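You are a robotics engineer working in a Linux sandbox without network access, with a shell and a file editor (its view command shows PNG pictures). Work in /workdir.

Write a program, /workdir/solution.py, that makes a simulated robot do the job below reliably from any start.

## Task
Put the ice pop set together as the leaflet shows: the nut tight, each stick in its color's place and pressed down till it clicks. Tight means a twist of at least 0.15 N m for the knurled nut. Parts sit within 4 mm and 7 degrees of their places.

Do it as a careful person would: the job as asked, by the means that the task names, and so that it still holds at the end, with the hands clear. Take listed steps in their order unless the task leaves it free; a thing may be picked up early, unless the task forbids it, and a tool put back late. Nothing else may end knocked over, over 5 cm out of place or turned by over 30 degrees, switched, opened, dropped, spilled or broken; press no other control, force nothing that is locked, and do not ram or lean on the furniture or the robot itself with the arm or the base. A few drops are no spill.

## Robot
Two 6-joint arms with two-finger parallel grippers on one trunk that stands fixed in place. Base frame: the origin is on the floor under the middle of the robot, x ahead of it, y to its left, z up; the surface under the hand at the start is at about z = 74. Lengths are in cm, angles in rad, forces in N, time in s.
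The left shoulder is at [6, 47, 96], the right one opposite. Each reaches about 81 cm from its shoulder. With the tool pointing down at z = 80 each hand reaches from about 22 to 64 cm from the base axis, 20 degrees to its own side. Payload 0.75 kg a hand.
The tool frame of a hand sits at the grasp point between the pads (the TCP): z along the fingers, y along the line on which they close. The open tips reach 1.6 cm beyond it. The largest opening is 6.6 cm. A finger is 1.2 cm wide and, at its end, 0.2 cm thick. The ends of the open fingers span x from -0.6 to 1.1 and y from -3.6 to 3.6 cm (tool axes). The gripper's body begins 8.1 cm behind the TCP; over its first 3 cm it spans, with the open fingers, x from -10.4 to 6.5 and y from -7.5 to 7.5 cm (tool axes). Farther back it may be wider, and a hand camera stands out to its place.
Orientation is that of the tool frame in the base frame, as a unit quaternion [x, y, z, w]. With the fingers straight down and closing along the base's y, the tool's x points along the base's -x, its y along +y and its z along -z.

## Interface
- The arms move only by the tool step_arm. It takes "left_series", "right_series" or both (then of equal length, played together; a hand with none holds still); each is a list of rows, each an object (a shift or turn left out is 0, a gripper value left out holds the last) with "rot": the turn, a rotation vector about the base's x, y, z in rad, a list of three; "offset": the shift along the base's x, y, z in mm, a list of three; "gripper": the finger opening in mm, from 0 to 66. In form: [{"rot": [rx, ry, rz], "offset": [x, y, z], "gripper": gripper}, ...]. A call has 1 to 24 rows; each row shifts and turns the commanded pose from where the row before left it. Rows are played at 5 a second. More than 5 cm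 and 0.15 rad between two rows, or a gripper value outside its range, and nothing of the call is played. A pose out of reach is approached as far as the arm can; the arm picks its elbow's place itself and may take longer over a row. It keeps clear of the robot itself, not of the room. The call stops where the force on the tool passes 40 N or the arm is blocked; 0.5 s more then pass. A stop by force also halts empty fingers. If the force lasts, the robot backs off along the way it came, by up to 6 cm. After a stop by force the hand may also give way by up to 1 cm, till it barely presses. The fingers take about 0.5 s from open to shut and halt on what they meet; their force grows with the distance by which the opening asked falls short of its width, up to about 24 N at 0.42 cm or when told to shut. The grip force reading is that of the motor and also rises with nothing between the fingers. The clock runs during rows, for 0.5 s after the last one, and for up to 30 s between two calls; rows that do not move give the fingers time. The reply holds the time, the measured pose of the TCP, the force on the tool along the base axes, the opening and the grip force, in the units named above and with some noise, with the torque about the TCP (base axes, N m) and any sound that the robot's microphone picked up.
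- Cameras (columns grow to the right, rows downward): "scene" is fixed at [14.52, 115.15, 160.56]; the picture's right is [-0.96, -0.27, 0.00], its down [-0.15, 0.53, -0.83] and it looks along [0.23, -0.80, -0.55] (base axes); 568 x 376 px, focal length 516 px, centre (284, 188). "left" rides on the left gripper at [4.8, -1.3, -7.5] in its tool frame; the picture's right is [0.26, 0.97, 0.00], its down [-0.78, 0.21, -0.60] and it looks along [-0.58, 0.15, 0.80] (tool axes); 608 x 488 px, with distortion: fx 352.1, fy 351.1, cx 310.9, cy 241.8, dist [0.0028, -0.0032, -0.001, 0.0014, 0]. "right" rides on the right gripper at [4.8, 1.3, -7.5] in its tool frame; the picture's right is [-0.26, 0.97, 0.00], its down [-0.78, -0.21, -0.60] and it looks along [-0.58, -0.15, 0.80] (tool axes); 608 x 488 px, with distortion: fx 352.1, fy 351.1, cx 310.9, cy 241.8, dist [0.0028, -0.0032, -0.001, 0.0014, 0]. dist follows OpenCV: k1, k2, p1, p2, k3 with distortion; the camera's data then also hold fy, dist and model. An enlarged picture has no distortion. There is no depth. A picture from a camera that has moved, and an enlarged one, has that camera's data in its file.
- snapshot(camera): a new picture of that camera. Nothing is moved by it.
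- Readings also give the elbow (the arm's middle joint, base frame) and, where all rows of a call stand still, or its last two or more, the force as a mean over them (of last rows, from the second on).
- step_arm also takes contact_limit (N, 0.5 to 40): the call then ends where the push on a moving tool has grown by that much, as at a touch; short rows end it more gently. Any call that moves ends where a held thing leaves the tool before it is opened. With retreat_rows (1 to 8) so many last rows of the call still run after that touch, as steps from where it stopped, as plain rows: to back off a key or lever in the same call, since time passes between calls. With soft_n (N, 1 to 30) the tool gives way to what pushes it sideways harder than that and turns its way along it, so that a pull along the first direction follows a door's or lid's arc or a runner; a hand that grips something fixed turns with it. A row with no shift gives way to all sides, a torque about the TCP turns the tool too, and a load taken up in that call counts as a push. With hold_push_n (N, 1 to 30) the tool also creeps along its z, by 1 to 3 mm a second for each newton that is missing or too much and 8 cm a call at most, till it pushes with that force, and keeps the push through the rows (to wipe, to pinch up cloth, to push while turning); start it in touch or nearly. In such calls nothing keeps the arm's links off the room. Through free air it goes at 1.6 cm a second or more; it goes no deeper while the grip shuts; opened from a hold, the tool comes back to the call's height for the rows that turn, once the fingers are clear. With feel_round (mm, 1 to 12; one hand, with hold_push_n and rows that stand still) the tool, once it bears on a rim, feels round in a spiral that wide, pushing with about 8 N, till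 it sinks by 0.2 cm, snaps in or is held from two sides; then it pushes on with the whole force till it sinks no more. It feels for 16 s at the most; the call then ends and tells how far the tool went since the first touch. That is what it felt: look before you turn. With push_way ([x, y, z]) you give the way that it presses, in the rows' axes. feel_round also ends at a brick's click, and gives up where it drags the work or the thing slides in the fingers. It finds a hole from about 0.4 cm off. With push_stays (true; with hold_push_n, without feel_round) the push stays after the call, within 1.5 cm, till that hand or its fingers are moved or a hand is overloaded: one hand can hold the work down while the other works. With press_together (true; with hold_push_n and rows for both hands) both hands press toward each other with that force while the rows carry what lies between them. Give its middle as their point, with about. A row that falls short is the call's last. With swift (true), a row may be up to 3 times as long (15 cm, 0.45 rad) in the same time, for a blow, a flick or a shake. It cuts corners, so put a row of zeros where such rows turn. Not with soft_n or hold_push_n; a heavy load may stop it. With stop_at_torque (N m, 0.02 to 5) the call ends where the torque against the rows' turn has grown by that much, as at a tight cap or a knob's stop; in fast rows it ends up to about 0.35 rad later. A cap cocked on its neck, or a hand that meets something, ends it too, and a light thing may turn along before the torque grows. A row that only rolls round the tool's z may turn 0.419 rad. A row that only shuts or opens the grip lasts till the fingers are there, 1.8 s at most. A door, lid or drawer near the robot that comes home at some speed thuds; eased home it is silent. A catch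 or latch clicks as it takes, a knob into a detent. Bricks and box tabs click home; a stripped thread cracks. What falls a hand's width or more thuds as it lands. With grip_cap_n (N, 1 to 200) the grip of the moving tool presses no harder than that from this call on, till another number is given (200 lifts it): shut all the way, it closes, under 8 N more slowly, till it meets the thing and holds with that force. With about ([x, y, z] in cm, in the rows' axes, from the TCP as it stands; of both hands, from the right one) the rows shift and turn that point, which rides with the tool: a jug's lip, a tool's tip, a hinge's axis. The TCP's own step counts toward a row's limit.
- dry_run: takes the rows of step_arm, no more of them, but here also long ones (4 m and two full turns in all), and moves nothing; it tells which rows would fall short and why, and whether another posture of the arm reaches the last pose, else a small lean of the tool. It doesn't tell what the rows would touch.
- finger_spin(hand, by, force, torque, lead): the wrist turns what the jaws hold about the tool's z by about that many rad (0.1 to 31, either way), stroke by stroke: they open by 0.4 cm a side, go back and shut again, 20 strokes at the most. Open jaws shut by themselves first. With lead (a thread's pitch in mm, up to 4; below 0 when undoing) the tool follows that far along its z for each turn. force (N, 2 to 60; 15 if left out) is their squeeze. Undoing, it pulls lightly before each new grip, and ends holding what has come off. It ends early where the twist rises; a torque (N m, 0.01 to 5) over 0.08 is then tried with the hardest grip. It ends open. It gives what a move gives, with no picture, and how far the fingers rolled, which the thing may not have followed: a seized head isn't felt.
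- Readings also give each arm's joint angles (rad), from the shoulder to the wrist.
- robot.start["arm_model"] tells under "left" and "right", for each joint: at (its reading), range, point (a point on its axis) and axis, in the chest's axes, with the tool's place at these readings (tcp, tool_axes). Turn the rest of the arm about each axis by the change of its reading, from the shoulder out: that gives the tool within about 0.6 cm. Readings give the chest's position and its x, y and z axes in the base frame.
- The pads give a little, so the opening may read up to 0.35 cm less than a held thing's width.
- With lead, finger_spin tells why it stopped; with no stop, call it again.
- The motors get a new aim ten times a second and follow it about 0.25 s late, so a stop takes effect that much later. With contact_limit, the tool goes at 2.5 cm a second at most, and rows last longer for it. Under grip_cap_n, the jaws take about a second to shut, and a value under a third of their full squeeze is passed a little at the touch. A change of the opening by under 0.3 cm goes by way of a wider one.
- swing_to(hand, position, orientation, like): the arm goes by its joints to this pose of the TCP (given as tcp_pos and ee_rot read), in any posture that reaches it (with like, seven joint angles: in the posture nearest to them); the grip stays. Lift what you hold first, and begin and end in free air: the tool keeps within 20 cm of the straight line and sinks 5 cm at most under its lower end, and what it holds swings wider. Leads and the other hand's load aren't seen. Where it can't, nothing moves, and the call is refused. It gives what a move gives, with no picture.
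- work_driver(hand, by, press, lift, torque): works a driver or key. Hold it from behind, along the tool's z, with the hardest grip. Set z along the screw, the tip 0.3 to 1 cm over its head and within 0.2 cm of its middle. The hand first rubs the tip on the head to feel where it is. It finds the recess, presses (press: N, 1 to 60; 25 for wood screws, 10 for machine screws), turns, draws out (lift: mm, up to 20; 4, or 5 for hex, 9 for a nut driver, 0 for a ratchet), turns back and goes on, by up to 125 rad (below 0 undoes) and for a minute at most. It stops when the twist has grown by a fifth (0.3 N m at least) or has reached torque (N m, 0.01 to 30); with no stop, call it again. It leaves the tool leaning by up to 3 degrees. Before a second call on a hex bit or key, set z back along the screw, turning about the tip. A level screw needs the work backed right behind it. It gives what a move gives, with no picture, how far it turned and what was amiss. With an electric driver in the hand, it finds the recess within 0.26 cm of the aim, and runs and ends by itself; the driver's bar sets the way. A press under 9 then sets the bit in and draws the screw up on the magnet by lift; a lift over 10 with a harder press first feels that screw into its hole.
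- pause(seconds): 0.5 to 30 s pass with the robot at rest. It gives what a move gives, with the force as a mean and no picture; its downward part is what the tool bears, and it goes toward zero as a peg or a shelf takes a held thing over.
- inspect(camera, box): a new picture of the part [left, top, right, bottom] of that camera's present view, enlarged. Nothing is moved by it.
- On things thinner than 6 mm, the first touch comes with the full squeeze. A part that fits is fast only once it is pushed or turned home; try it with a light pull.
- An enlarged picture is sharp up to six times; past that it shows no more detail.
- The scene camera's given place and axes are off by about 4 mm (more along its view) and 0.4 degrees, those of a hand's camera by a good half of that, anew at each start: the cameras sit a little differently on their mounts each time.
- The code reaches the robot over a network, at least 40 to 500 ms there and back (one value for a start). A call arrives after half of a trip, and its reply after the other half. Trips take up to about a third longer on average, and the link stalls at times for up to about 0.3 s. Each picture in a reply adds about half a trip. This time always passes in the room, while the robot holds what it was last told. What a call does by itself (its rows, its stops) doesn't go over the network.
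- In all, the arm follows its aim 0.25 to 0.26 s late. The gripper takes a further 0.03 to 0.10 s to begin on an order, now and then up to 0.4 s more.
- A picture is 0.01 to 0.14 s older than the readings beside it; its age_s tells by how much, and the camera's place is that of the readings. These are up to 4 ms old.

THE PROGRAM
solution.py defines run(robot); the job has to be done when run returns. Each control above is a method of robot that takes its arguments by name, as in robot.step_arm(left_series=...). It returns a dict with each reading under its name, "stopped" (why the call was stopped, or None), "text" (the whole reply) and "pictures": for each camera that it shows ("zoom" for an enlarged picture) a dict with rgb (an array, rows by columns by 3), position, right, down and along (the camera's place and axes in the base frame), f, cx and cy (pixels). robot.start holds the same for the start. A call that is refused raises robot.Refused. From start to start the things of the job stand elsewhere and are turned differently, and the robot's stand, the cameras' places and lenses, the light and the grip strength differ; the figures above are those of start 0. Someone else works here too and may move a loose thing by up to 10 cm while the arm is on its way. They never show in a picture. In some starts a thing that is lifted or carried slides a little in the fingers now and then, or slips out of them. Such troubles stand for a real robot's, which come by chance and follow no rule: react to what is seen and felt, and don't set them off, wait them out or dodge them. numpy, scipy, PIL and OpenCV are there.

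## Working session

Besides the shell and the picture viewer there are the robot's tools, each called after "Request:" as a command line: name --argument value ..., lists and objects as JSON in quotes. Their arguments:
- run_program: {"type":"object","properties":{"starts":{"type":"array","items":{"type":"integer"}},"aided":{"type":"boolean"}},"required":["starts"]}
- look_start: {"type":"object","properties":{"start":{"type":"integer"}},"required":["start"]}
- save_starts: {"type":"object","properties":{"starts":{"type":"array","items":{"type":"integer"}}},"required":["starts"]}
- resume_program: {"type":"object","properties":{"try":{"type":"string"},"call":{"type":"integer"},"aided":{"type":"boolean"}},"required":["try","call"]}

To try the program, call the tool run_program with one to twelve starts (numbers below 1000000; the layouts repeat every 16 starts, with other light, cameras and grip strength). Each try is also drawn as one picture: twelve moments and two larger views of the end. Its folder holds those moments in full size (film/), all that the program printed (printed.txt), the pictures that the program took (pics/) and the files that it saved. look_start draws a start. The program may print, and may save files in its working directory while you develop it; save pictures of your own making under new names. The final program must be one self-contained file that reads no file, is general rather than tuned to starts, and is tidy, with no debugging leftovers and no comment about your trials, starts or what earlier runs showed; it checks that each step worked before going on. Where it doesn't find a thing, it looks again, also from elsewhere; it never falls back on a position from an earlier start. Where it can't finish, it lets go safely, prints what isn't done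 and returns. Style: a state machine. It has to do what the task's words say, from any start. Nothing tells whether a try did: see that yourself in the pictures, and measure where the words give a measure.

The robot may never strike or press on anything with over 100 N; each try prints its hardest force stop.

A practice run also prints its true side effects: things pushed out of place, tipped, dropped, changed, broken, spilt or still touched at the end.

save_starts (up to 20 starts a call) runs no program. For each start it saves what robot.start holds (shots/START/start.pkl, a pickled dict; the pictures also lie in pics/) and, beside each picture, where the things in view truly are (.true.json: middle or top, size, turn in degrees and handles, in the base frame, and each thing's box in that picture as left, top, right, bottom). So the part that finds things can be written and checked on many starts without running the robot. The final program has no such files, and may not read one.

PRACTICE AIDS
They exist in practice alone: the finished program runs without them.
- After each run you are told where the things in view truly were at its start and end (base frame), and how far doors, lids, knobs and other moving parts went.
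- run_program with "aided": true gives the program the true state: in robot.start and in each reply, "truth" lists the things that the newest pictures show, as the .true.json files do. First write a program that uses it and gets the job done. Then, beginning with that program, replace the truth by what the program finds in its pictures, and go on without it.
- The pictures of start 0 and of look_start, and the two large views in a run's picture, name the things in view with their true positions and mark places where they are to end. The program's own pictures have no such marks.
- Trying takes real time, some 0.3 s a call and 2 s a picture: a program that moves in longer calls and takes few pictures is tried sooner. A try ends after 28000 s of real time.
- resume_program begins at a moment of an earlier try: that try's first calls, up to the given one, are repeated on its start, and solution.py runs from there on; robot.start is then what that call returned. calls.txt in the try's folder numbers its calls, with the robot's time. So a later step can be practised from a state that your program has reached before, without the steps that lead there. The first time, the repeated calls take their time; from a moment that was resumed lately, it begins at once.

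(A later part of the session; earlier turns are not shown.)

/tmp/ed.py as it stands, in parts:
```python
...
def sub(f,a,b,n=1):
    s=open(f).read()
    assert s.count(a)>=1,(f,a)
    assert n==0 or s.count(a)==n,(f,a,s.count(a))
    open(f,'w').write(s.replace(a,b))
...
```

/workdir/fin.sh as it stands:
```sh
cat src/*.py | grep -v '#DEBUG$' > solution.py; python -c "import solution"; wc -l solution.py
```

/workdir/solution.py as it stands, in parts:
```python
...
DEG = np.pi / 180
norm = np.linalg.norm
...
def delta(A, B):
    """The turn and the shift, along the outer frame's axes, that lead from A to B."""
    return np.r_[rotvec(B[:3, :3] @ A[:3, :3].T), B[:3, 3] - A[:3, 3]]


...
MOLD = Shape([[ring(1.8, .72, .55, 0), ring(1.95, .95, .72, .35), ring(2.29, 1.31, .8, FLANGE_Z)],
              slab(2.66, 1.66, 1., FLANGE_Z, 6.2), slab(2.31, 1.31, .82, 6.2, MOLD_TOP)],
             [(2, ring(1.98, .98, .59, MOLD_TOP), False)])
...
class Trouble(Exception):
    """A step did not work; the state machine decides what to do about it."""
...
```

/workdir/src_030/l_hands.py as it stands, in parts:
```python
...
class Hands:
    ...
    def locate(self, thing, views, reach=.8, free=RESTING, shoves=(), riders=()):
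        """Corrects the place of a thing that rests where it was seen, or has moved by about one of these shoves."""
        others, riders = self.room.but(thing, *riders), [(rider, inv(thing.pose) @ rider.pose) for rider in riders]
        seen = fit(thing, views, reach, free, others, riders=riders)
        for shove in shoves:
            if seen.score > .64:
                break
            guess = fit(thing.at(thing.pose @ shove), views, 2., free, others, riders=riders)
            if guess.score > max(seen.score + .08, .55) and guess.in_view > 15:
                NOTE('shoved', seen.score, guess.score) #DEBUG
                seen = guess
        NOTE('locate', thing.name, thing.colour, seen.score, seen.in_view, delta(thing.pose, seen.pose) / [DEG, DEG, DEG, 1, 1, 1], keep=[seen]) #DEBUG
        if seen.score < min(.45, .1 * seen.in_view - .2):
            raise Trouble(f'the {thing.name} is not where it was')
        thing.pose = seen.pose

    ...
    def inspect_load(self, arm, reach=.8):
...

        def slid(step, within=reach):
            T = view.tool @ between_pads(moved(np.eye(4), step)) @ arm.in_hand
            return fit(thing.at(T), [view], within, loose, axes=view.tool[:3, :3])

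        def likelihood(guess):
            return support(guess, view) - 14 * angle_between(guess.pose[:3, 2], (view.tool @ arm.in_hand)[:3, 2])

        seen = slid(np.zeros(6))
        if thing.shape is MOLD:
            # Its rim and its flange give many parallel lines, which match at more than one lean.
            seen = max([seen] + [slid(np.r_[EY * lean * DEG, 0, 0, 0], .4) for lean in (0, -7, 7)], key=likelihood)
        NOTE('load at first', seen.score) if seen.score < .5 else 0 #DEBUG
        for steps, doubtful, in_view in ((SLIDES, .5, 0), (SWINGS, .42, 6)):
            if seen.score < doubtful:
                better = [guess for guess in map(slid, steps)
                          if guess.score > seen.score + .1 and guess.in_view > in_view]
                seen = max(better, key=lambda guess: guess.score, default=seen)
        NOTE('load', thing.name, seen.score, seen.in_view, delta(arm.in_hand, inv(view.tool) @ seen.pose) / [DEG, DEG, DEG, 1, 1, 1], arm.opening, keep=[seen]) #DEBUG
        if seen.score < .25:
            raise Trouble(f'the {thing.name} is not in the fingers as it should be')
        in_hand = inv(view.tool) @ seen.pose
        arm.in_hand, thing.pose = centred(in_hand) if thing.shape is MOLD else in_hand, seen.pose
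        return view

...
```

```bash
cd /workdir && python - <<'E'
from ed import *
sub('src/l_hands.py', """        if seen.score < min(.45, .1 * seen.in_view - .2):
""", """        off = delta(thing.pose, seen.pose)
        faint_will_do = shoves and norm(off[:3]) < .7 * DEG and norm(off[3:]) < .15
        if seen.score < min(.33 if faint_will_do else .45, .1 * seen.in_view - .2):
""")
sub('src/l_hands.py', """        seen = slid(np.zeros(6))
        if thing.shape is MOLD:
""", """        seen = slid(np.zeros(6))
        behind_fingers = seen.in_view < 3
        if thing.shape is MOLD:
""")
sub('src/l_hands.py', """        if seen.score < .25:
            raise Trouble(f'the {thing.name} is not in the fingers as it should be')
""", """        if seen.score < .25:
            if not behind_fingers:
                raise Trouble(f'the {thing.name} is not in the fingers as it should be')
            seen.pose = view.tool @ arm.in_hand
""")
E
diff src/l_hands.py src_030/l_hands.py; sh fin.sh; grep -n "DEBUG\|NOTE\|CHECKPOINT\|DBG\|traceback" solution.py; awk 'length>120' solution.py | wc -l; python -m pyflakes solution.py 2>/dev/null | head; sed -n 1,420p solution.py
```

```text
101,103c101
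<         off = delta(thing.pose, seen.pose)
<         faint_will_do = shoves and norm(off[:3]) < .7 * DEG and norm(off[3:]) < .15
<         if seen.score < min(.33 if faint_will_do else .45, .1 * seen.in_view - .2):
---
>         if seen.score < min(.45, .1 * seen.in_view - .2):
132d129
<         behind_fingers = seen.in_view < 3
144,146c141
<             if not behind_fingers:
<                 raise Trouble(f'the {thing.name} is not in the fingers as it should be')
<             seen.pose = view.tool @ arm.in_hand
---
>             raise Trouble(f'the {thing.name} is not in the fingers as it should be')
2530 solution.py
0
"""Puts the ice pop set together: stand, frame, nut, molds, sticks.

Lengths are in cm, angles in rad and poses are 4x4 matrices in the base frame.
"""
import collections
import enum
import functools
import itertools

import cv2
import numpy as np
from scipy import ndimage, sparse, spatial

# ---------------------------------------------------------------- geometry

EX, EY, EZ = np.eye(3)
DEG = np.pi / 180
norm = np.linalg.norm


def unit(v):
    return np.asarray(v, float) / max(norm(v), 1e-12)


def rot(vector):
    return cv2.Rodrigues(np.asarray(vector, float))[0]


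def rotvec(matrix):
    return cv2.Rodrigues(np.ascontiguousarray(matrix[:3, :3]))[0].ravel()


def pose(rotation=None, position=(0, 0, 0)):
    T = np.eye(4)
    if rotation is not None:
        T[:3, :3] = rotation
    T[:3, 3] = position
    return T


def shift(x=0., y=0., z=0.):
    return pose(None, (x, y, z))


def turn(vector):
    return pose(rot(vector))


def inv(T):
    return pose(T[:3, :3].T, -T[:3, :3].T @ T[:3, 3])


def apply(T, points):
    return np.asarray(points, float) @ T[:3, :3].T + T[:3, 3]


def delta(A, B):
    """The turn and the shift, along the outer frame's axes, that lead from A to B."""
    return np.r_[rotvec(B[:3, :3] @ A[:3, :3].T), B[:3, 3] - A[:3, 3]]


def moved(T, step):
    return pose(rot(step[:3]) @ T[:3, :3], T[:3, 3] + step[3:])


def angle_between(a, b):
    return float(np.arccos(np.clip(unit(a) @ unit(b), -1, 1)))


def heading(v):
    return float(np.arctan2(v[1], v[0]))


def level(x, y, z, yaw):
    return pose(rot(EZ * yaw), (x, y, z))


def righted(T):
    """A pose that is nearly upright, made exactly so."""
    return level(*T[:3, 3], heading(T[:3, 0])) if T[2, 2] > .99 else T


# ---------------------------------------------------------------- shapes of the parts

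def ring(a, b, r, z, x=0., y=0., n=4):
    """A level rounded rectangle with half sizes a, b and corner radius r."""
    r = min(r, a - .01, b - .01)
    points = []
    for k, (sx, sy) in enumerate(((1, 1), (-1, 1), (-1, -1), (1, -1))):
        for t in np.linspace(k, k + 1, n + 1) * np.pi / 2:
            points.append((x + sx * (a - r) + r * np.cos(t), y + sy * (b - r) + r * np.sin(t), z))
    return np.array(points)


def disc(r, z, x=0., y=0., n=20):
    t = np.arange(n) * 2 * np.pi / n
    return np.c_[x + r * np.cos(t), y + r * np.sin(t), np.full(n, z)]


def slab(a, b, r, z0, z1, x=0., y=0.):
    return [ring(a, b, r, z0, x, y), ring(a, b, r, z1, x, y)]


def tongue(a, b, r, root, end):
    """A plate of half width a and half thickness b that runs along z and has a rounded end."""
    s = np.sign(end - root)
    t = np.linspace(0, np.pi / 2, 5)
    side = np.c_[np.r_[a, a - r + r * np.cos(t)], np.r_[root, end - s * r * (1 - np.sin(t))]]
    outline = np.vstack([side, side[::-1] * [-1, 1]])
    return [np.c_[outline[:, 0], np.full(len(outline), y), outline[:, 1]] for y in (-b, b)]


class Shape:
    """Convex solids, each lofted through rings, with openings in their top faces.

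    It keeps points along all edges, and tells which of them a camera sees.
    """

    def __init__(self, solids, openings=(), spacing=.3):
        self.corners, self.planes, self.openings, samples = [], [], list(openings), []
        for index, rings in enumerate(solids):
            self._add_solid(np.array(rings), index, samples, spacing)
        for index, outline, _ in self.openings:
            for p, q in zip(outline, np.roll(outline, -1, 0)):
                self._add_edge(samples, p, q, EZ, unit(np.cross(EZ, q - p)), index, spacing, True)
        (self.point, self.tangent, self.face_a, self.face_b, self.solid, self.length,
         self.is_opening) = map(np.array, zip(*samples))
        self.sharp = np.einsum('ij,ij->i', self.face_a, self.face_b) < .5
        self.middle = (self.point.min(0) + self.point.max(0)) / 2
        self.half = self.point.max(0) - self.middle
        self.radius = norm(self.point - self.middle, axis=1).max()
        self.cloud = self.point[np.unique(np.round(self.point / .8), axis=0, return_index=True)[1]]

    def _add_solid(self, rings, index, samples, spacing):
        middle = rings.mean((0, 1))

        def outward(p, u, v):
            normal = unit(np.cross(u, v))
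            return normal if normal @ (p - middle) > 0 else -normal

        count = rings.shape[1]
        after = np.roll(rings, -1, 1)
        ends = [outward(r[0], r[count // 3] - r[0], r[2 * count // 3] - r[0]) for r in rings[[0, -1]]]
        sides = [[outward(p, q - p, up - p) for p, q, up in zip(rings[k], after[k], rings[k + 1])]
                 for k in range(len(rings) - 1)]
        faces = [[ends[0]] * count] + sides + [[ends[1]] * count]
        planes = [np.r_[n, n @ r[0]] for n, r in zip(ends, rings[[0, -1]])]
        for k, j in itertools.product(range(len(rings)), range(count)):
            self._add_edge(samples, rings[k, j], after[k, j], faces[k][j], faces[k + 1][j], index, spacing)
            if k < len(sides):
                self._add_edge(samples, rings[k, j], rings[k + 1, j], sides[k][j - 1], sides[k][j], index, spacing)
                planes.append(np.r_[sides[k][j], sides[k][j] @ rings[k, j]])
        self.corners.append(rings.reshape(-1, 3))
        self.planes.append(np.array(planes))

    @staticmethod
    def _add_edge(samples, p, q, face_a, face_b, index, spacing, opening=False):
        length = norm(q - p)
        count = max(1, round(length / spacing))
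        if length > .03:
            for t in (np.arange(count) + .5) / count:
                samples.append((p + t * (q - p), unit(q - p), face_a, face_b, index, length / count, opening))

    def distance(self, points, hollow=False):
        """About how far points in the shape's frame lie outside it; if hollow, its openings count as outside."""
        each = [(points @ planes[:, :3].T - planes[:, 3]).max(1) for planes in self.planes]
        for solid, outline, _ in self.openings if hollow else ():
            low, high = outline[:, :2].min(0), outline[:, :2].max(0)
            each[solid] = np.maximum(each[solid], np.minimum(points[:, :2] - low, high - points[:, :2]).min(1))
        return np.min(each, axis=0)

    def hides(self, eye, points, own=None):
        """Which points lie behind this shape for the eye; all in the shape's frame."""
        hidden = np.zeros(len(points), bool)
        rays = points - eye
        for index, planes in enumerate(self.planes):
            rate = rays @ planes[:, :3].T
            rate[np.abs(rate) < 1e-9] = 1e-9
            t = (planes[:, 3] - planes[:, :3] @ eye) / rate
            enter = np.where(rate < 0, t, 0).max(1)
            hit = enter < np.where(rate > 0, t, 1).min(1).clip(None, 1) - 1e-4
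            if own is not None:
                hit &= own != index
            for solid, outline, through in self.openings:
                if solid == index and through and hit.any():
                    heights = self.corners[index][:, 2]
                    hit &= ~(self._passes(eye, rays, outline, heights.min())
                             & self._passes(eye, rays, outline, heights.max()))
            hidden |= hit
        return hidden

    @staticmethod
    def _passes(eye, rays, outline, z):
        at = eye[:2] + rays[:, :2] * np.minimum((z - eye[2]) / (rays[:, 2:] + 1e-9), 1)
        low, high = outline[:, :2].min(0), outline[:, :2].max(0)
        return (np.abs((2 * at - low - high) / (high - low - .1)) ** 4).sum(1) < 1

    def seen_edges(self, eye, creases):
        """Indices of the edge points that an eye in the shape's frame sees, and which are on its outline."""
        look = eye - self.point
        a = np.einsum('ij,ij->i', look, self.face_a) > 0
        b = np.einsum('ij,ij->i', look, self.face_b) > 0
        chosen = np.where(self.is_opening, a & creases, (a != b) | (a & self.sharp & creases))
        index = np.flatnonzero(chosen)
        out = self.face_a[index] + self.face_b[index]
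        points = self.point[index] + .02 * out
        if not creases:
            points = eye + (points - eye) * 3
        index = index[~self.hides(eye, points, self.solid[index])]
        return index, (a != b)[index]


POST_X, POST_TOP, PIN_TOP, STUD_TOP = 8.8, 7.1, 8., 8.7
FRAME_THICK, FLANGE_Z, MOLD_TOP, NUT_TOP = .5, 5.9, 8.75, 1.68
HANDLE_END, BLADE_END = 4.15, -5.38
SLOTS = [(x, y) for y in (3.6, -3.6) for x in (-6.6, 0., 6.6)]

STAND_OUTLINE = ring(11.5, 6.2, 1.6, 0)
STAND = Shape([slab(11.5, 6.2, 1.6, 0, .9)]
              + [[disc(1.05, .9, x), disc(.8, 1.5, x)] for x in (-POST_X, 0, POST_X)]
              + [[disc(.8, 1.3, x), disc(.8, POST_TOP, x)] for x in (-POST_X, 0, POST_X)]
              + [[disc(r, z, x, n=12) for r, z in ((.3, POST_TOP), (.3, top - .2), (.16, top))]
                 for x, top in ((-POST_X, PIN_TOP), (0, STUD_TOP), (POST_X, PIN_TOP))], spacing=.4)
FRAME = Shape([slab(11.24, 5.82, 1.25, 0, FRAME_THICK)]
              + [slab(.25, 1.67, .1, FRAME_THICK, 2.5, x) for x in (-10.95, 10.95)],
              [(0, ring(2.36, 1.36, .8, FRAME_THICK, x, y), True) for x, y in SLOTS]
              + [(0, disc(.37, FRAME_THICK, x, n=12), True) for x in (-POST_X, 0, POST_X)], spacing=.4)
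MOLD = Shape([[ring(1.8, .72, .55, 0), ring(1.95, .95, .72, .35), ring(2.29, 1.31, .8, FLANGE_Z)],
              slab(2.66, 1.66, 1., FLANGE_Z, 6.2), slab(2.31, 1.31, .82, 6.2, MOLD_TOP)],
             [(2, ring(1.98, .98, .59, MOLD_TOP), False)])
STICK = Shape([slab(2.58, 1.58, .94, 0, .35), tongue(.97, .55, .68, .35, HANDLE_END),
               slab(1.88, .88, .55, -.48, 0), tongue(.52, .15, .48, -.48, BLADE_END)], spacing=.25)
NUT = Shape([[disc(.77, 0), disc(1.18, .27), disc(1.155, NUT_TOP)]], spacing=.2)
STUD = Shape([[disc(r, z, n=12) for r, z in ((.29, -.4), (.29, .95), (.2, 1.1))]], spacing=.1)
MOLD_BOARD = Shape([slab(12.2, 13.5, 1., 0, .5), slab(11.1, 5.9, 1., .5, 3., 0, -7.1)],
                   [(1, ring(2.3, 1.25, .75, 3., x, y), False) for x in (-7.2, 0, 7.2) for y in (-4.05, -10.05)],
                   spacing=.6)
STICK_BOARD = Shape([slab(11., 9., 1., 0, .5), slab(10.5, 5., .8, 5.5, 6.5, 0, 3.4)]
                    + [slab(.3, 4.8, .2, .5, 5.5, x, 3.4) for x in (-9.6, 9.6)],
                    [(1, ring(.65, .25, .05, 6.5, x, y, 1), False) for x in (-7.2, 0, 7.2) for y in (.4, 6.4)],
                    spacing=.6)
NAMES = {STAND: 'stand', FRAME: 'frame', MOLD: 'mold', STICK: 'stick', NUT: 'nut', STUD: 'stud',
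         MOLD_BOARD: 'mold board', STICK_BOARD: 'stick board'}


# ---------------------------------------------------------------- kinematics

JOINTS = [0, 1, 3, 4, 5, 6]


class Linkage:
    """One arm's geometry. Joint angles count as on the right arm; the left arm's readings are mirrored."""

    def __init__(self, start, side):
        model = start['arm_model'][side]
        self.signs = np.ones(6) if side == 'right' else np.array([-1., 1, 1, -1, 1, -1])
        shoulder, elbow, wrist = np.array(model['point'])[[1, 3, 5]]
        self.shoulder, self.foot = shoulder + start['chest position'], np.eye(3)
        self.upper, self.fore = norm(elbow - shoulder), norm(wrist - elbow)
        self.hand = norm(model['tcp'] - wrist)
        ahead = rot(EZ * self.signs[0] * model['at'][0])[:, 0]
        self.crook = np.arctan2((elbow - shoulder) @ ahead, (elbow - shoulder)[2]) - model['at'][1]
        self.low, self.high = np.array(model['range'])[JOINTS].T

    def chain(self, q):
        """The tool's pose, the joints' axes and a point on each axis."""
        base = self.foot @ rot(EZ * q[0])
        elbow = self.shoulder + base @ rot(EY * (q[1] + self.crook)) @ EZ * self.upper
        fore = base @ rot(EY * (q[1] + q[2]))
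        wrist = elbow + fore[:, 2] * self.fore
        rolled = fore @ rot(EZ * q[3])
        tool = rolled @ rot(EY * q[4]) @ rot(EZ * q[5])
        axes = np.array([base[:, 2], base[:, 1], base[:, 1], fore[:, 2], rolled[:, 1], tool[:, 2]])
        points = np.array([self.shoulder, self.shoulder, elbow, wrist, wrist, wrist])
        return pose(tool, wrist + tool[:, 2] * self.hand), axes, points

    def forward(self, q):
        return self.chain(q)[0]

    def inverse(self, T):
        """Joint angles with the elbow up and the wrist bent down; None when the pose is too far."""
        reach = (T[:3, 3] - T[:3, 2] * self.hand - self.shoulder) @ self.foot
        cosine = (reach @ reach - self.upper ** 2 - self.fore ** 2) / (2 * self.upper * self.fore)
        if abs(cosine) > 1:
            return None
        bend = np.arccos(cosine)
        lean = (np.arctan2(norm(reach[:2]), reach[2])
                - np.arctan2(self.fore * np.sin(bend), self.upper + self.fore * cosine))
        waist = heading(reach)
        W = (self.foot @ rot(EZ * waist) @ rot(EY * (lean + bend))).T @ T[:3, :3]
        return np.array([waist, lean - self.crook, bend + self.crook, np.arctan2(W[1, 2], W[0, 2]),
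                         np.arccos(np.clip(W[2, 2], -1, 1)), np.arctan2(W[2, 1], -W[2, 0])])

    def slack(self, q):
        """How far the posture is from a joint's end, from a stretched elbow and from a straight wrist."""
        if q is None:
            return -1.
        return min((q - self.low).min(), (self.high - q).min(),
                   (q[2] - self.crook - .2) * .6, (q[4] - .08) / 2, 2.4 - abs(q[3]))


# ---------------------------------------------------------------- moving the arms

FRICTION_BAND = np.array([2.5, 16., 6.5, 2.5, 3.5, 3.]) / 1000
WIDEST, LEAST_SLACK = 6.6, .015
SHOULDER, ELBOW = 1, 2


class Trouble(Exception):
    """A step did not work; the state machine decides what to do about it."""


class Arm:
    """Moves one arm in true poses: it allows for the joints' offsets, their sag and their friction."""

    def __init__(self, rig, side):
        self.rig, self.side = rig, side
        self.nominal, self.link = Linkage(rig.reply, side), Linkage(rig.reply, side)
        self.errors, self.gray = np.zeros(18), np.array([.05, -.13])
        self.held = self.in_hand = self.taken_from = None
        self.lose_aim()

    def adopt(self, errors):
        """Takes on six joint offsets, the camera's turn and shift on its mount, and those of the arm's foot."""
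        self.errors = errors
        self.link.low, self.link.high = self.nominal.low + errors[:6], self.nominal.high + errors[:6]
        self.link.foot, self.link.shoulder = rot(errors[12:15]), self.nominal.shoulder + errors[15:]

    def read(self, name):
        return self.rig.reply[f'{self.side}_{name}']

    @property
    def motors(self):
        return np.array(self.read('joint angles'))[JOINTS] * self.link.signs

    @property
    def q(self):
        return self.motors + self.errors[:6]

    @property
    def tool(self):
        return self.link.forward(self.q)

    @property
    def opening(self):
        return self.read('gripper_width')

    def sag(self, q):
        T, axes, points = self.link.chain(q)

        def lever(joint, start, end):
            return axes[joint] @ np.cross(end - start, -EZ)

        upper, fore = lever(1, points[1], points[2]), lever(1, points[2], points[3])
        hand = [lever(j, points[3], T[:3, 3]) for j in range(6)]
        return np.array([0, .7 * upper + .33 * fore + .15 * hand[1], .22 * fore,
                         .36 * hand[3], .36 * hand[4], 0]) / 1000

    def solve(self, T):
        q = self.link.inverse(T)
        if self.link.slack(q) < -.05:
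            raise Trouble(f'the {self.side} arm cannot reach that pose')
        return q

    def reaches(self, *poses, slack=.08):
        return all(self.link.slack(self.link.inverse(T)) > slack for T in poses)

    def path(self, start, goal, pace):
        """Postures from one to another, eased at both ends; the TCP goes straight and a load stays level if it can."""
        A, B = self.link.forward(start), self.link.forward(goal)

        def by_joints(t):
            return start + (goal - start) * t

        def straight(t, levelling=0.):
            R = self.link.forward(by_joints(t))[:3, :3]
            up = R @ (A[2, :3] * (1 - t) + B[2, :3] * t)
            R = rot(unit(np.cross(up, EZ)) * angle_between(up, EZ) * levelling) @ R
            return self.link.inverse(pose(R, A[:3, 3] * (1 - t) + B[:3, 3] * t))

        probes = np.linspace(0, 1, 13)
        for at in (functools.partial(straight, levelling=1.), straight, by_joints):
            if all(self.link.slack(at(t)) > -.02 and np.abs(at(t) - by_joints(t)).max() < .9 for t in probes):
                break
        poses = [self.link.forward(at(t)) for t in probes]
        steps = np.array([delta(a, b) for a, b in zip(poses, poses[1:])])
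        size = len(steps) * max(norm(steps[:, 3:], axis=1).max() / pace, norm(steps[:, :3], axis=1).max() / .135)
        speeds = np.ones(int(size) + 1) if size < 1.5 else np.r_[.4, np.ones(int(size) + 1), .4]
        return [at(t) for t in np.cumsum(speeds) / speeds.sum()]

    def rows(self, postures):
        """The rows that lead through these true postures."""
        rows, before = [], self.q
        for q in postures:
            self.way = np.where(np.abs(q - before) > .0012, np.sign(q - before), self.way)
            before = np.where(np.abs(q - before) > .0012, q, before)
            rows += self.rows_to(q - self.errors[:6] - self.sag(q) + self.way * FRICTION_BAND + self.bias)
        return rows

    def rows_to(self, command):
        aim = self.nominal.forward(command)
        step = delta(self.aim, aim)
        self.aim = aim
        count = int(max(norm(step[:3]) / .149, norm(step[3:]) / 4.95)) + 1
        return [{'rot': (step[:3] / count).tolist(), 'offset': (step[3:] * 10 / count).tolist()}
                for _ in range(count)]

    def lose_aim(self):
        self.aim, self.aim_known = self.nominal.forward(self.motors - self.sag(self.motors)), False
        self.way, self.bias = np.zeros(6), np.zeros(6)

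    def find_aim(self):
        """Gives the arm an absolute aim again after a call that has left it unknown; in free air only."""
        self.lose_aim()
        v = rotvec(self.aim)
        self.rig.call('swing_to', hand=self.side, position=self.aim[:3, 3].tolist(),
                      orientation=np.r_[unit(v) * np.sin(norm(v) / 2), np.cos(norm(v) / 2)].tolist(),
                      like=list(self.read('joint angles')))
        self.aim_known = True
```

```bash
cd /workdir && cp -r src src_031 && cp solution.py v/final_031.py
```

```text
(no output)
```

Request:
run_program --starts '[96,97,146,99,100,101,102,103]'

```text
start 96: the program ran to its end; ended at 1251 s after 662 calls; force stops 0; side effects: none; picture: runs/031_start96/film.png
truly, at the start (base frame, cm): ice pop stand middle [52.6, 3.7, 78.3], turned -94.0 degrees; slotted frame middle [61.4, 29.0, 77.2], turned -90.0 degrees; ice pop mold middle [37.9, 22.9, 78.4], turned 29.0 degrees; ice pop mold middle [38.5, 36.4, 78.4], turned -153.0 degrees; ice pop mold middle [40.3, 11.2, 78.4], turned -59.0 degrees; ice pop mold middle [45.8, 46.6, 78.4], turned -64.0 degrees; ice pop mold middle [40.8, -1.7, 78.4], turned 83.0 degrees; ice pop mold middle [58.5, 45.0, 78.4], turned -137.0 degrees; knurled nut middle [38.4, -17.9, 74.8], turned 76.0 degrees; blue pop stick middle [70.7, -29.2, 76.8], turned -59.0 degrees; purple pop stick middle [69.0, -7.6, 76.2], turned 130.0 degrees; pink pop stick middle [35.5, -24.1, 75.8], turned -159.0 degrees; pink pop stick middle [38.5, -13.4, 76.8], turned -122.0 degrees; purple pop stick middle [37.5, -36.4, 76.8], turned -90.0 degrees; blue pop stick middle [65.6, -37.7, 76.8], turned -129.0 degrees; mold drying board middle [54.6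, 29.0, 75.5], turned -90.0 degrees
truly, at the end (base frame, cm): ice pop stand middle [45.6, 64.9, 78.3], turned 89.0 degrees; slotted frame middle [45.7, 64.9, 82.4], turned 89.0 degrees; ice pop mold middle [49.2, 65.0, 80.1], turned 89.0 degrees; ice pop mold middle [49.4, 71.6, 80.1], turned -90.0 degrees; ice pop mold middle [42.1, 71.6, 80.1], turned 89.0 degrees; ice pop mold middle [49.1, 58.4, 80.1], turned 89.0 degrees; ice pop mold middle [42.2, 64.9, 80.1], turned 89.0 degrees; ice pop mold middle [42.0, 58.4, 80.1], turned -90.0 degrees; knurled nut middle [45.6, 64.9, 82.5], turned 170.0 degrees; blue pop stick middle [42.1, 58.4, 83.9], turned 90.0 degrees; purple pop stick middle [49.3, 65.0, 83.9], turned 89.0 degrees; pink pop stick middle [49.2, 58.3, 83.9], turned -91.0 degrees; pink pop stick middle [42.1, 71.7, 83.9], turned 90.0 degrees; purple pop stick middle [42.2, 65.0, 83.9], turned 90.0 degrees; blue pop stick middle [49.4, 71.6, 83.9], turned 90.0 degrees; purple t-shirt middle [48.9, -55.7, 77.1], its own corners (two of the hem, then the upper outer ends) [[43.3, -63.6, 74.2], [41.2, -46.2, 74.5], [48.0, -49.1, 74.1], [48.9, -57.8, 74.1]], the middle of its top edge [50.7, -48.2, 74.6], 19% lying open
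The nut has taken a twist of 0.29 N m.
The ice pop set is put together.

start 97: the program ran to its end; ended at 1533 s after 755 calls; force stops 0; side effects: none; picture: runs/031_start97/film.png
truly, at the start (base frame, cm): ice pop stand middle [42.8, -10.3, 78.3], turned 153.0 degrees; slotted frame middle [56.4, 14.0, 77.2], turned -90.0 degrees; ice pop mold middle [33.2, 4.7, 78.4], turned -18.0 degrees; ice pop mold middle [39.6, 14.0, 78.9], turned -90.0 degrees; ice pop mold middle [39.6, 6.8, 78.9], turned -90.0 degrees; ice pop mold middle [42.9, 29.9, 78.4], turned 15.0 degrees; ice pop mold middle [34.1, 27.7, 78.4], turned 169.0 degrees; ice pop mold middle [33.2, 17.6, 78.4], turned 161.0 degrees; knurled nut middle [38.3, -34.2, 74.8], turned -104.0 degrees; blue pop stick middle [59.2, -10.3, 76.8], turned 136.0 degrees; purple pop stick middle [62.3, -35.0, 75.8], turned 57.0 degrees; pink pop stick middle [42.4, -43.0, 76.4], turned -89.0 degrees; pink pop stick middle [39.2, -25.6, 76.8], turned -172.0 degrees; purple pop stick middle [63.3, -45.1, 75.8], turned -97.0 degrees; blue pop stick middle [41.4, -47.5, 77.3], turned 21.0 degrees; mold drying board middle [49.6, 14.0, 75.5], turned -90.0 degrees
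truly, at the end (base frame, cm): ice pop stand middle [43.9, 57.6, 78.3], turned 89.0 degrees; slotted frame middle [43.9, 57.6, 82.4], turned 89.0 degrees; ice pop mold middle [40.4, 64.2, 80.1], turned 90.0 degrees; ice pop mold middle [47.4, 57.6, 80.1], turned 89.0 degrees; ice pop mold middle [47.5, 64.2, 80.1], turned 89.0 degrees; ice pop mold middle [40.3, 57.6, 80.1], turned 89.0 degrees; ice pop mold middle [40.1, 51.1, 80.1], turned -91.0 degrees; ice pop mold middle [47.5, 51.0, 80.1], turned -91.0 degrees; knurled nut middle [43.9, 57.6, 82.5], turned 119.0 degrees; blue pop stick middle [40.1, 51.2, 83.9], turned 89.0 degrees; purple pop stick middle [47.4, 57.7, 83.9], turned 88.0 degrees; pink pop stick middle [47.5, 51.1, 83.9], turned -91.0 degrees; pink pop stick middle [40.4, 64.3, 83.9], turned 90.0 degrees; purple pop stick middle [40.3, 57.7, 83.9], turned 90.0 degrees; blue pop stick middle [47.5, 64.3, 83.9], turned 89.0 degrees; purple t-shirt middle [43.9, -70.7, 77.1], its own corners (two of the hem, then the upper outer ends) [[38.3, -78.6, 74.2], [36.1, -61.2, 74.5], [43.0, -64.1, 74.1], [43.9, -72.9, 74.1]], the middle of its top edge [45.6, -63.3, 74.6], 19% lying open
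The nut has taken a twist of 0.37 N m.
MOLDS: the mold board is not where it was
The ice pop set is put together.

start 146: the program ran to its end; ended at 1254 s after 617 calls; force stops 0; side effects: none; picture: runs/031_start146/film.png
truly, at the start (base frame, cm): ice pop stand middle [52.3, 5.8, 78.3], turned -11.0 degrees; slotted frame middle [56.4, 34.0, 77.2], turned -90.0 degrees; ice pop mold middle [32.8, 26.5, 78.4], turned 180.0 degrees; ice pop mold middle [33.6, 38.0, 78.4], turned -36.0 degrees; ice pop mold middle [34.1, 4.5, 78.4], turned -144.0 degrees; ice pop mold middle [55.8, 19.4, 78.4], turned -1.0 degrees; ice pop mold middle [51.8, 53.9, 78.4], turned 92.0 degrees; ice pop mold middle [34.7, 18.9, 78.4], turned 115.0 degrees; knurled nut middle [62.9, -10.8, 74.8], turned -110.0 degrees; blue pop stick middle [41.1, -1.1, 76.8], turned -9.0 degrees; purple pop stick middle [41.7, -8.9, 75.8], turned 25.0 degrees; pink pop stick middle [42.4, -28.0, 77.3], turned 35.0 degrees; pink pop stick middle [42.4, -17.9, 76.3], turned 167.0 degrees; purple pop stick middle [52.5, -40.0, 76.8], turned -24.0 degrees; blue pop stick middle [38.0, -23.8, 76.8], turned -64.0 degrees; stick drying board middle [48.6, -22.0, 77.2], turned -90.0 degrees
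truly, at the end (base frame, cm): ice pop stand middle [41.1, 61.9, 78.3], turned -90.0 degrees; slotted frame middle [41.1, 61.9, 82.4], turned 90.0 degrees; ice pop mold middle [37.4, 55.2, 80.1], turned -90.0 degrees; ice pop mold middle [37.4, 68.6, 80.1], turned 90.0 degrees; ice pop mold middle [44.8, 62.0, 80.1], turned 90.0 degrees; ice pop mold middle [44.6, 55.3, 80.1], turned 90.0 degrees; ice pop mold middle [37.4, 61.9, 80.1], turned 90.0 degrees; ice pop mold middle [44.6, 68.4, 80.1], turned -90.0 degrees; knurled nut middle [41.1, 61.9, 82.5], turned -64.0 degrees; blue pop stick middle [37.5, 55.3, 83.9], turned 90.0 degrees; purple pop stick middle [37.4, 61.9, 83.9], turned 90.0 degrees; pink pop stick middle [44.6, 55.4, 83.9], turned 90.0 degrees; pink pop stick middle [37.4, 68.5, 83.9], turned -90.0 degrees; purple pop stick middle [44.8, 62.0, 83.9], turned -89.0 degrees; blue pop stick middle [44.6, 68.4, 83.9], turned -90.0 degrees; purple t-shirt middle [43.9, -50.7, 77.1], its own corners (two of the hem, then the upper outer ends) [[38.3, -58.6, 74.2], [36.1, -41.2, 74.5], [43.0, -44.1, 74.1], [43.9, -52.8, 74.1]], the middle of its top edge [45.7, -43.2, 74.6], 19% lying open
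The nut has taken a twist of 0.36 N m.
The ice pop set is put together.

start 99: the program ran to its end; ended at 1359 s after 781 calls; force stops 0; side effects: none; picture: runs/031_start99/film.png
truly, at the start (base frame, cm): ice pop stand middle [50.6, 1.6, 78.3], turned 11.0 degrees; slotted frame middle [53.1, 28.2, 77.2], turned -88.0 degrees; ice pop mold middle [30.4, 44.4, 78.4], turned 111.0 degrees; ice pop mold middle [28.1, 27.2, 78.4], turned -94.0 degrees; ice pop mold middle [44.5, 10.5, 75.7], turned -162.0 degrees; ice pop mold middle [42.1, 50.9, 78.4], turned -100.0 degrees; ice pop mold middle [42.3, 27.9, 78.9], turned -88.0 degrees; ice pop mold middle [30.4, -3.8, 78.4], turned -25.0 degrees; knurled nut middle [28.4, -20.4, 74.8], turned 139.0 degrees; blue pop stick middle [27.3, -6.2, 76.8], turned 145.0 degrees; purple pop stick middle [30.4, 13.8, 76.8], turned 117.0 degrees; pink pop stick middle [42.3, -5.2, 77.6], turned 83.0 degrees; pink pop stick middle [37.6, -32.2, 76.3], turned -108.0 degrees; purple pop stick middle [58.5, -40.8, 76.8], turned -89.0 degrees; blue pop stick middle [55.5, -29.8, 75.7], turned -111.0 degrees; stick drying board middle [43.6, -27.0, 77.2], turned -90.0 degrees
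truly, at the end (base frame, cm): ice pop stand middle [33.8, 76.6, 78.3], turned -90.0 degrees; slotted frame middle [33.7, 76.6, 82.4], turned 90.0 degrees; ice pop mold middle [30.1, 69.8, 80.1], turned -90.0 degrees; ice pop mold middle [37.3, 83.3, 80.1], turned 91.0 degrees; ice pop mold middle [37.4, 76.5, 80.1], turned 90.0 degrees; ice pop mold middle [37.4, 69.9, 80.1], turned -89.0 degrees; ice pop mold middle [30.2, 76.6, 80.1], turned 90.0 degrees; ice pop mold middle [30.1, 83.2, 80.1], turned 90.0 degrees; knurled nut middle [33.8, 76.6, 82.5], turned -28.0 degrees; blue pop stick middle [37.3, 83.3, 84.0], turned 90.0 degrees; purple pop stick middle [37.4, 76.6, 83.9], turned -90.0 degrees; pink pop stick middle [30.2, 83.2, 83.9], turned -90.0 degrees; pink pop stick middle [37.4, 70.0, 83.9], turned -89.0 degrees; purple pop stick middle [30.3, 76.6, 83.9], turned -89.0 degrees; blue pop stick middle [30.1, 69.8, 83.9], turned -90.0 degrees; purple t-shirt middle [38.9, -55.7, 77.1], its own corners (two of the hem, then the upper outer ends) [[33.3, -63.6, 74.2], [31.1, -46.2, 74.5], [38.0, -49.1, 74.1], [38.9, -57.9, 74.1]], the middle of its top edge [40.6, -48.3, 74.6], 19% lying open
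The nut has taken a twist of 0.37 N m.
STICKS: the stick board is not where it was
The ice pop set is put together.

start 100: the program ran to its end; ended at 1295 s after 740 calls; force stops 0; side effects: none; picture: runs/031_start100/film.png
truly, at the start (base frame, cm): ice pop stand middle [54.9, 0.3, 78.3], turned -85.0 degrees; slotted frame middle [56.4, 29.0, 77.2], turned -90.0 degrees; ice pop mold middle [40.5, 10.8, 78.4], turned 134.0 degrees; ice pop mold middle [36.1, 42.3, 78.4], turned -167.0 degrees; ice pop mold middle [34.6, -1.9, 78.4], turned -70.0 degrees; ice pop mold middle [46.9, 47.2, 78.4], turned -84.0 degrees; ice pop mold middle [33.4, 26.0, 78.4], turned -81.0 degrees; ice pop mold middle [41.5, 2.2, 78.4], turned 167.0 degrees; knurled nut middle [76.1, -30.9, 74.8], turned 118.0 degrees; blue pop stick middle [35.3, -27.2, 75.7], turned 92.0 degrees; purple pop stick middle [49.0, -44.4, 76.8], turned 62.0 degrees; pink pop stick middle [65.8, -32.3, 75.8], turned -112.0 degrees; pink pop stick middle [42.1, -19.5, 77.3], turned -134.0 degrees; purple pop stick middle [66.0, -25.0, 75.8], turned 114.0 degrees; blue pop stick middle [43.7, -28.4, 76.3], turned -151.0 degrees; mold drying board middle [49.6, 29.0, 75.5], turned -90.0 degrees
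truly, at the end (base frame, cm): ice pop stand middle [43.4, 66.2, 78.3], turned 90.0 degrees; slotted frame middle [43.4, 66.2, 82.4], turned 90.0 degrees; ice pop mold middle [39.7, 72.8, 80.1], turned -90.0 degrees; ice pop mold middle [39.9, 59.5, 80.1], turned -90.0 degrees; ice pop mold middle [46.8, 72.8, 80.1], turned 91.0 degrees; ice pop mold middle [47.1, 66.4, 80.1], turned 90.0 degrees; ice pop mold middle [39.7, 66.1, 80.1], turned 90.0 degrees; ice pop mold middle [46.9, 59.6, 80.1], turned -89.0 degrees; knurled nut middle [43.4, 66.2, 82.5], turned -13.0 degrees; blue pop stick middle [46.9, 72.8, 84.0], turned -89.0 degrees; purple pop stick middle [39.8, 66.1, 83.9], turned -90.0 degrees; pink pop stick middle [39.7, 72.9, 84.0], turned 90.0 degrees; pink pop stick middle [47.0, 59.6, 83.9], turned 91.0 degrees; purple pop stick middle [47.0, 66.4, 83.9], turned -88.0 degrees; blue pop stick middle [39.9, 59.6, 83.9], turned -90.0 degrees; purple t-shirt middle [43.9, -55.7, 77.0], its own corners (two of the hem, then the upper outer ends) [[38.3, -63.6, 74.2], [36.1, -46.2, 74.5], [43.1, -49.1, 74.1], [43.9, -57.9, 74.1]], the middle of its top edge [45.7, -48.4, 74.2], 19% lying open
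The nut has taken a twist of 0.34 N m.
MOLDS: stopped in row 8 (left hand): the held thing left the tool; the commanded pose is now the measured one
The ice pop set is put together.

start 101: the program ran to its end; ended at 1238 s after 662 calls; force stops 0; side effects: none; picture: runs/031_start101/film.png
truly, at the start (base frame, cm): ice pop stand middle [48.1, -8.3, 78.3], turned -93.0 degrees; slotted frame middle [51.4, 19.0, 77.2], turned -90.0 degrees; ice pop mold middle [27.7, 33.1, 78.4], turned 26.0 degrees; ice pop mold middle [27.7, -0.3, 78.4], turned -90.0 degrees; ice pop mold middle [29.0, 17.2, 78.4], turned -2.0 degrees; ice pop mold middle [40.6, 26.2, 78.9], turned -90.0 degrees; ice pop mold middle [42.5, 37.8, 78.4], turned 150.0 degrees; ice pop mold middle [36.4, 1.2, 78.4], turned 119.0 degrees; knurled nut middle [57.2, -37.5, 74.8], turned -27.0 degrees; blue pop stick middle [39.7, -35.2, 77.3], turned -62.0 degrees; purple pop stick middle [56.4, -13.5, 76.8], turned -109.0 degrees; pink pop stick middle [27.9, -41.8, 76.8], turned -95.0 degrees; pink pop stick middle [32.3, -23.3, 76.8], turned -102.0 degrees; purple pop stick middle [39.7, -21.1, 75.8], turned 16.0 degrees; blue pop stick middle [42.4, -52.8, 75.8], turned -129.0 degrees; stick drying board middle [43.6, -37.0, 77.2], turned -90.0 degrees
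truly, at the end (base frame, cm): ice pop stand middle [41.2, 64.4, 78.3], turned 89.0 degrees; slotted frame middle [41.2, 64.4, 82.4], turned 89.0 degrees; ice pop mold middle [37.6, 64.6, 80.1], turned 90.0 degrees; ice pop mold middle [37.6, 57.9, 80.1], turned 90.0 degrees; ice pop mold middle [44.7, 57.7, 80.1], turned 90.0 degrees; ice pop mold middle [44.8, 64.3, 80.1], turned 90.0 degrees; ice pop mold middle [45.0, 71.1, 80.1], turned -91.0 degrees; ice pop mold middle [37.7, 71.1, 80.1], turned -90.0 degrees; knurled nut middle [41.2, 64.4, 82.5], turned 45.0 degrees; blue pop stick middle [37.6, 57.8, 84.0], turned -90.0 degrees; purple pop stick middle [44.8, 64.4, 83.9], turned 90.0 degrees; pink pop stick middle [44.7, 57.8, 83.9], turned -90.0 degrees; pink pop stick middle [37.8, 71.1, 84.0], turned 91.0 degrees; purple pop stick middle [37.7, 64.6, 83.9], turned 89.0 degrees; blue pop stick middle [45.0, 71.0, 83.9], turned -91.0 degrees; purple t-shirt middle [38.9, -65.7, 77.1], its own corners (two of the hem, then the upper outer ends) [[33.3, -73.6, 74.2], [31.1, -56.2, 74.5], [38.0, -59.1, 74.1], [38.9, -67.9, 74.1]], the middle of its top edge [40.6, -58.3, 74.6], 19% lying open
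The nut has taken a twist of 0.33 N m.
The ice pop set is put together.

start 102: the program ran to its end; ended at 1267 s after 695 calls; force stops 0; side effects: none; picture: runs/031_start102/film.png
truly, at the start (base frame, cm): ice pop stand middle [47.6, -3.6, 78.3], turned -90.0 degrees; slotted frame middle [55.0, 23.1, 77.2], turned -90.0 degrees; ice pop mold middle [39.2, 43.1, 78.4], turned 78.0 degrees; ice pop mold middle [31.5, -13.3, 78.4], turned 25.0 degrees; ice pop mold middle [28.7, 16.9, 78.4], turned -36.0 degrees; ice pop mold middle [31.8, 39.6, 78.4], turned 3.0 degrees; ice pop mold middle [44.2, 23.1, 78.9], turned -90.0 degrees; ice pop mold middle [34.2, 5.7, 78.4], turned -85.0 degrees; knurled nut middle [29.8, -30.9, 74.8], turned 98.0 degrees; blue pop stick middle [30.0, -23.9, 76.8], turned -160.0 degrees; purple pop stick middle [58.7, -23.8, 75.8], turned -24.0 degrees; pink pop stick middle [51.7, -21.1, 80.4], turned 3.0 degrees; pink pop stick middle [38.1, -31.0, 76.3], turned 139.0 degrees; purple pop stick middle [60.3, -39.1, 75.8], turned -15.0 degrees; blue pop stick middle [45.1, -45.0, 76.8], turned -31.0 degrees; stick drying board middle [44.3, -32.2, 77.2], turned -88.0 degrees
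truly, at the end (base frame, cm): ice pop stand middle [36.0, 74.5, 78.3], turned 90.0 degrees; slotted frame middle [36.1, 74.5, 82.4], turned 90.0 degrees; ice pop mold middle [32.4, 74.6, 80.1], turned 90.0 degrees; ice pop mold middle [39.6, 74.5, 80.1], turned 90.0 degrees; ice pop mold middle [32.4, 81.2, 80.1], turned 90.0 degrees; ice pop mold middle [39.7, 81.2, 80.1], turned 90.0 degrees; ice pop mold middle [39.5, 67.8, 80.1], turned 90.0 degrees; ice pop mold middle [32.3, 68.0, 80.1], turned 90.0 degrees; knurled nut middle [36.0, 74.5, 82.5], turned 179.0 degrees; blue pop stick middle [39.7, 81.1, 84.0], turned -90.0 degrees; purple pop stick middle [39.6, 74.5, 83.9], turned -91.0 degrees; pink pop stick middle [39.6, 67.8, 83.9], turned -90.0 degrees; pink pop stick middle [32.5, 81.3, 83.9], turned -90.0 degrees; purple pop stick middle [32.4, 74.6, 83.9], turned -91.0 degrees; blue pop stick middle [32.3, 67.9, 83.9], turned 89.0 degrees; purple t-shirt middle [38.9, -60.7, 77.1], its own corners (two of the hem, then the upper outer ends) [[33.3, -68.6, 74.2], [31.1, -51.2, 74.5], [38.0, -54.1, 74.1], [38.9, -62.9, 74.1]], the middle of its top edge [40.6, -53.3, 74.6], 19% lying open
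The nut has taken a twist of 0.36 N m.
The ice pop set is put together.

start 103: the program ran to its end; ended at 1130 s after 636 calls; force stops 0; side effects: none; picture: runs/031_start103/film.png
truly, at the start (base frame, cm): ice pop stand middle [44.6, 5.9, 78.3], turned 117.0 degrees; slotted frame middle [51.4, 34.0, 77.2], turned -90.0 degrees; ice pop mold middle [28.5, 37.9, 78.4], turned -123.0 degrees; ice pop mold middle [28.2, 46.7, 78.4], turned -7.0 degrees; ice pop mold middle [27.1, 27.6, 75.5], turned 33.0 degrees; ice pop mold middle [35.5, 49.4, 78.4], turned -105.0 degrees; ice pop mold middle [40.6, 34.0, 78.9], turned -90.0 degrees; ice pop mold middle [60.4, 9.7, 78.4], turned -52.0 degrees; knurled nut middle [36.9, -14.6, 75.3], turned -15.0 degrees; blue pop stick middle [57.7, -28.0, 75.8], turned -83.0 degrees; purple pop stick middle [65.2, -22.9, 76.8], turned -1.0 degrees; pink pop stick middle [42.4, -40.0, 75.8], turned -59.0 degrees; pink pop stick middle [32.7, -29.9, 76.8], turned -67.0 degrees; purple pop stick middle [58.2, -16.1, 76.8], turned 91.0 degrees; blue pop stick middle [27.3, -11.8, 76.8], turned 100.0 degrees; stick drying board middle [43.6, -22.0, 77.2], turned -90.0 degrees
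truly, at the end (base frame, cm): ice pop stand middle [40.1, 67.6, 78.3], turned 90.0 degrees; slotted frame middle [40.1, 67.7, 82.4], turned 89.0 degrees; ice pop mold middle [43.7, 61.1, 80.1], turned -91.0 degrees; ice pop mold middle [36.5, 74.3, 80.1], turned 90.0 degrees; ice pop mold middle [43.6, 67.6, 80.1], turned 90.0 degrees; ice pop mold middle [36.5, 61.0, 80.1], turned -91.0 degrees; ice pop mold middle [43.8, 74.3, 80.1], turned 89.0 degrees; ice pop mold middle [36.4, 67.7, 80.1], turned -91.0 degrees; knurled nut middle [40.1, 67.6, 82.5], turned -90.0 degrees; blue pop stick middle [36.5, 61.1, 84.0], turned 89.0 degrees; purple pop stick middle [43.7, 67.6, 83.9], turned -90.0 degrees; pink pop stick middle [36.6, 74.3, 83.9], turned -91.0 degrees; pink pop stick middle [43.8, 61.2, 83.9], turned -91.0 degrees; purple pop stick middle [36.4, 67.6, 83.9], turned -91.0 degrees; blue pop stick middle [43.8, 74.3, 83.9], turned 89.0 degrees; purple t-shirt middle [38.9, -50.7, 77.1], its own corners (two of the hem, then the upper outer ends) [[33.3, -58.6, 74.2], [31.1, -41.2, 74.5], [38.0, -44.1, 74.1], [38.9, -52.9, 74.1]], the middle of its top edge [40.7, -43.2, 74.6], 19% lying open
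The nut has taken a twist of 0.37 N m.
The ice pop set is put together.
```

```bash
cd /workdir && export OMP_NUM_THREADS=1 && cat t63.py | head -40; python t63.py 031; ls runs/031_start97 runs/031_start97/film; grep -c "" runs/031_start97/calls.txt; for s in 96 97 146 99 100 101 102 103; do echo $s $(grep -io "snap[a-z]*\|thud[a-z]*\|crack[a-z]*" runs/031_start$s/calls.txt | sort | uniq -c); done; head -c 1200 runs/031_start97/calls.txt
```

```text
import sys,glob,cv2,numpy as np
ims=[]
for d in sorted(glob.glob(f'runs/{sys.argv[1]}_start*'),key=lambda d:int(d.split('start')[1])):
    f=sorted(glob.glob(d+'/pics/*left.png'),key=lambda f:int(f.split('/')[-1].split('_')[0]))[-2]
    im=cv2.resize(cv2.imread(f),(400,320),interpolation=cv2.INTER_AREA); cv2.putText(im,d.split('_')[1],(5,20),0,.7,(0,255,0),2); ims.append(im)
while len(ims)%4: ims.append(ims[0]*0)
cv2.imwrite(f'v/end_{sys.argv[1]}.png',np.vstack([np.hstack(ims[i:i+4]) for i in range(0,len(ims),4)]))
runs/031_start97:
calls.txt
film
film.png
pics
printed.txt
solution.py

runs/031_start97/film:
00_0s.png
01_37s.png
02_97s.png
03_141s.png
04_244s.png
05_343s.png
06_542s.png
07_742s.png
08_925s.png
09_1088s.png
10_1343s.png
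11_1533s.png
755
96 137 snapshot
97 188 snapshot
146 132 snapshot
99 188 snapshot
100 175 snapshot
101 143 snapshot
102 141 snapshot
103 137 snapshot
1 0.9 s swing_to
2 5.0 s step_arm
3 6.0 s swing_to
4 9.8 s step_arm
5 11.2 s step_arm
6 11.5 s snapshot
7 14.0 s step_arm
8 14.4 s snapshot
9 17.1 s step_arm
10 17.4 s snapshot
11 20.2 s step_arm
12 20.5 s snapshot
13 23.9 s step_arm
14 24.3 s snapshot
15 27.0 s step_arm
16 27.4 s snapshot
17 30.1 s step_arm
18 30.4 s snapshot
19 33.1 s step_arm
20 33.5 s snapshot
21 37.1 s step_arm
22 37.5 s snapshot
23 40.4 s step_arm
24 40.8 s snapshot
25 43.4 s step_arm
26 43.8 s snapshot
27 47.2 s step_arm
28 47.6 s snapshot
29 53.5 s step_arm
30 53.8 s snapshot
31 57.0 s step_arm
32 57.5 s snapshot
33 60.1 s step_arm
34 60.5 s snapshot
35 63.9 s step_arm
36 64.3 s snapshot
37 67.1 s step_arm
38 67.5 s snapshot
39 71.4 s step_arm
40 71.7 s snapshot
41 77.6 s step_arm
42 79.2 s step_arm
43 79.7 s snapshot
44 83.5 s step_arm
45 84.8 s step_arm
46 85.2 s snapshot
47 87.7 s step_arm
48 88.0 s snapshot
49 90.7 s step_arm
50 91.0 s snapshot
51 93.6 s step_arm
52 94.0 s snapshot
53 97.4 s step_arm
54 97.8 s snapshot
55 100.4 s step_arm
56 100.8 s snapshot
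57 103.4 s step_arm
58 103.7 s snapshot
59 106.3 s step_arm
60 106.7 s snapshot
61 110.4 s step_arm
62 110.7 s snapshot
63 113.6 s step_arm
64 114.
```

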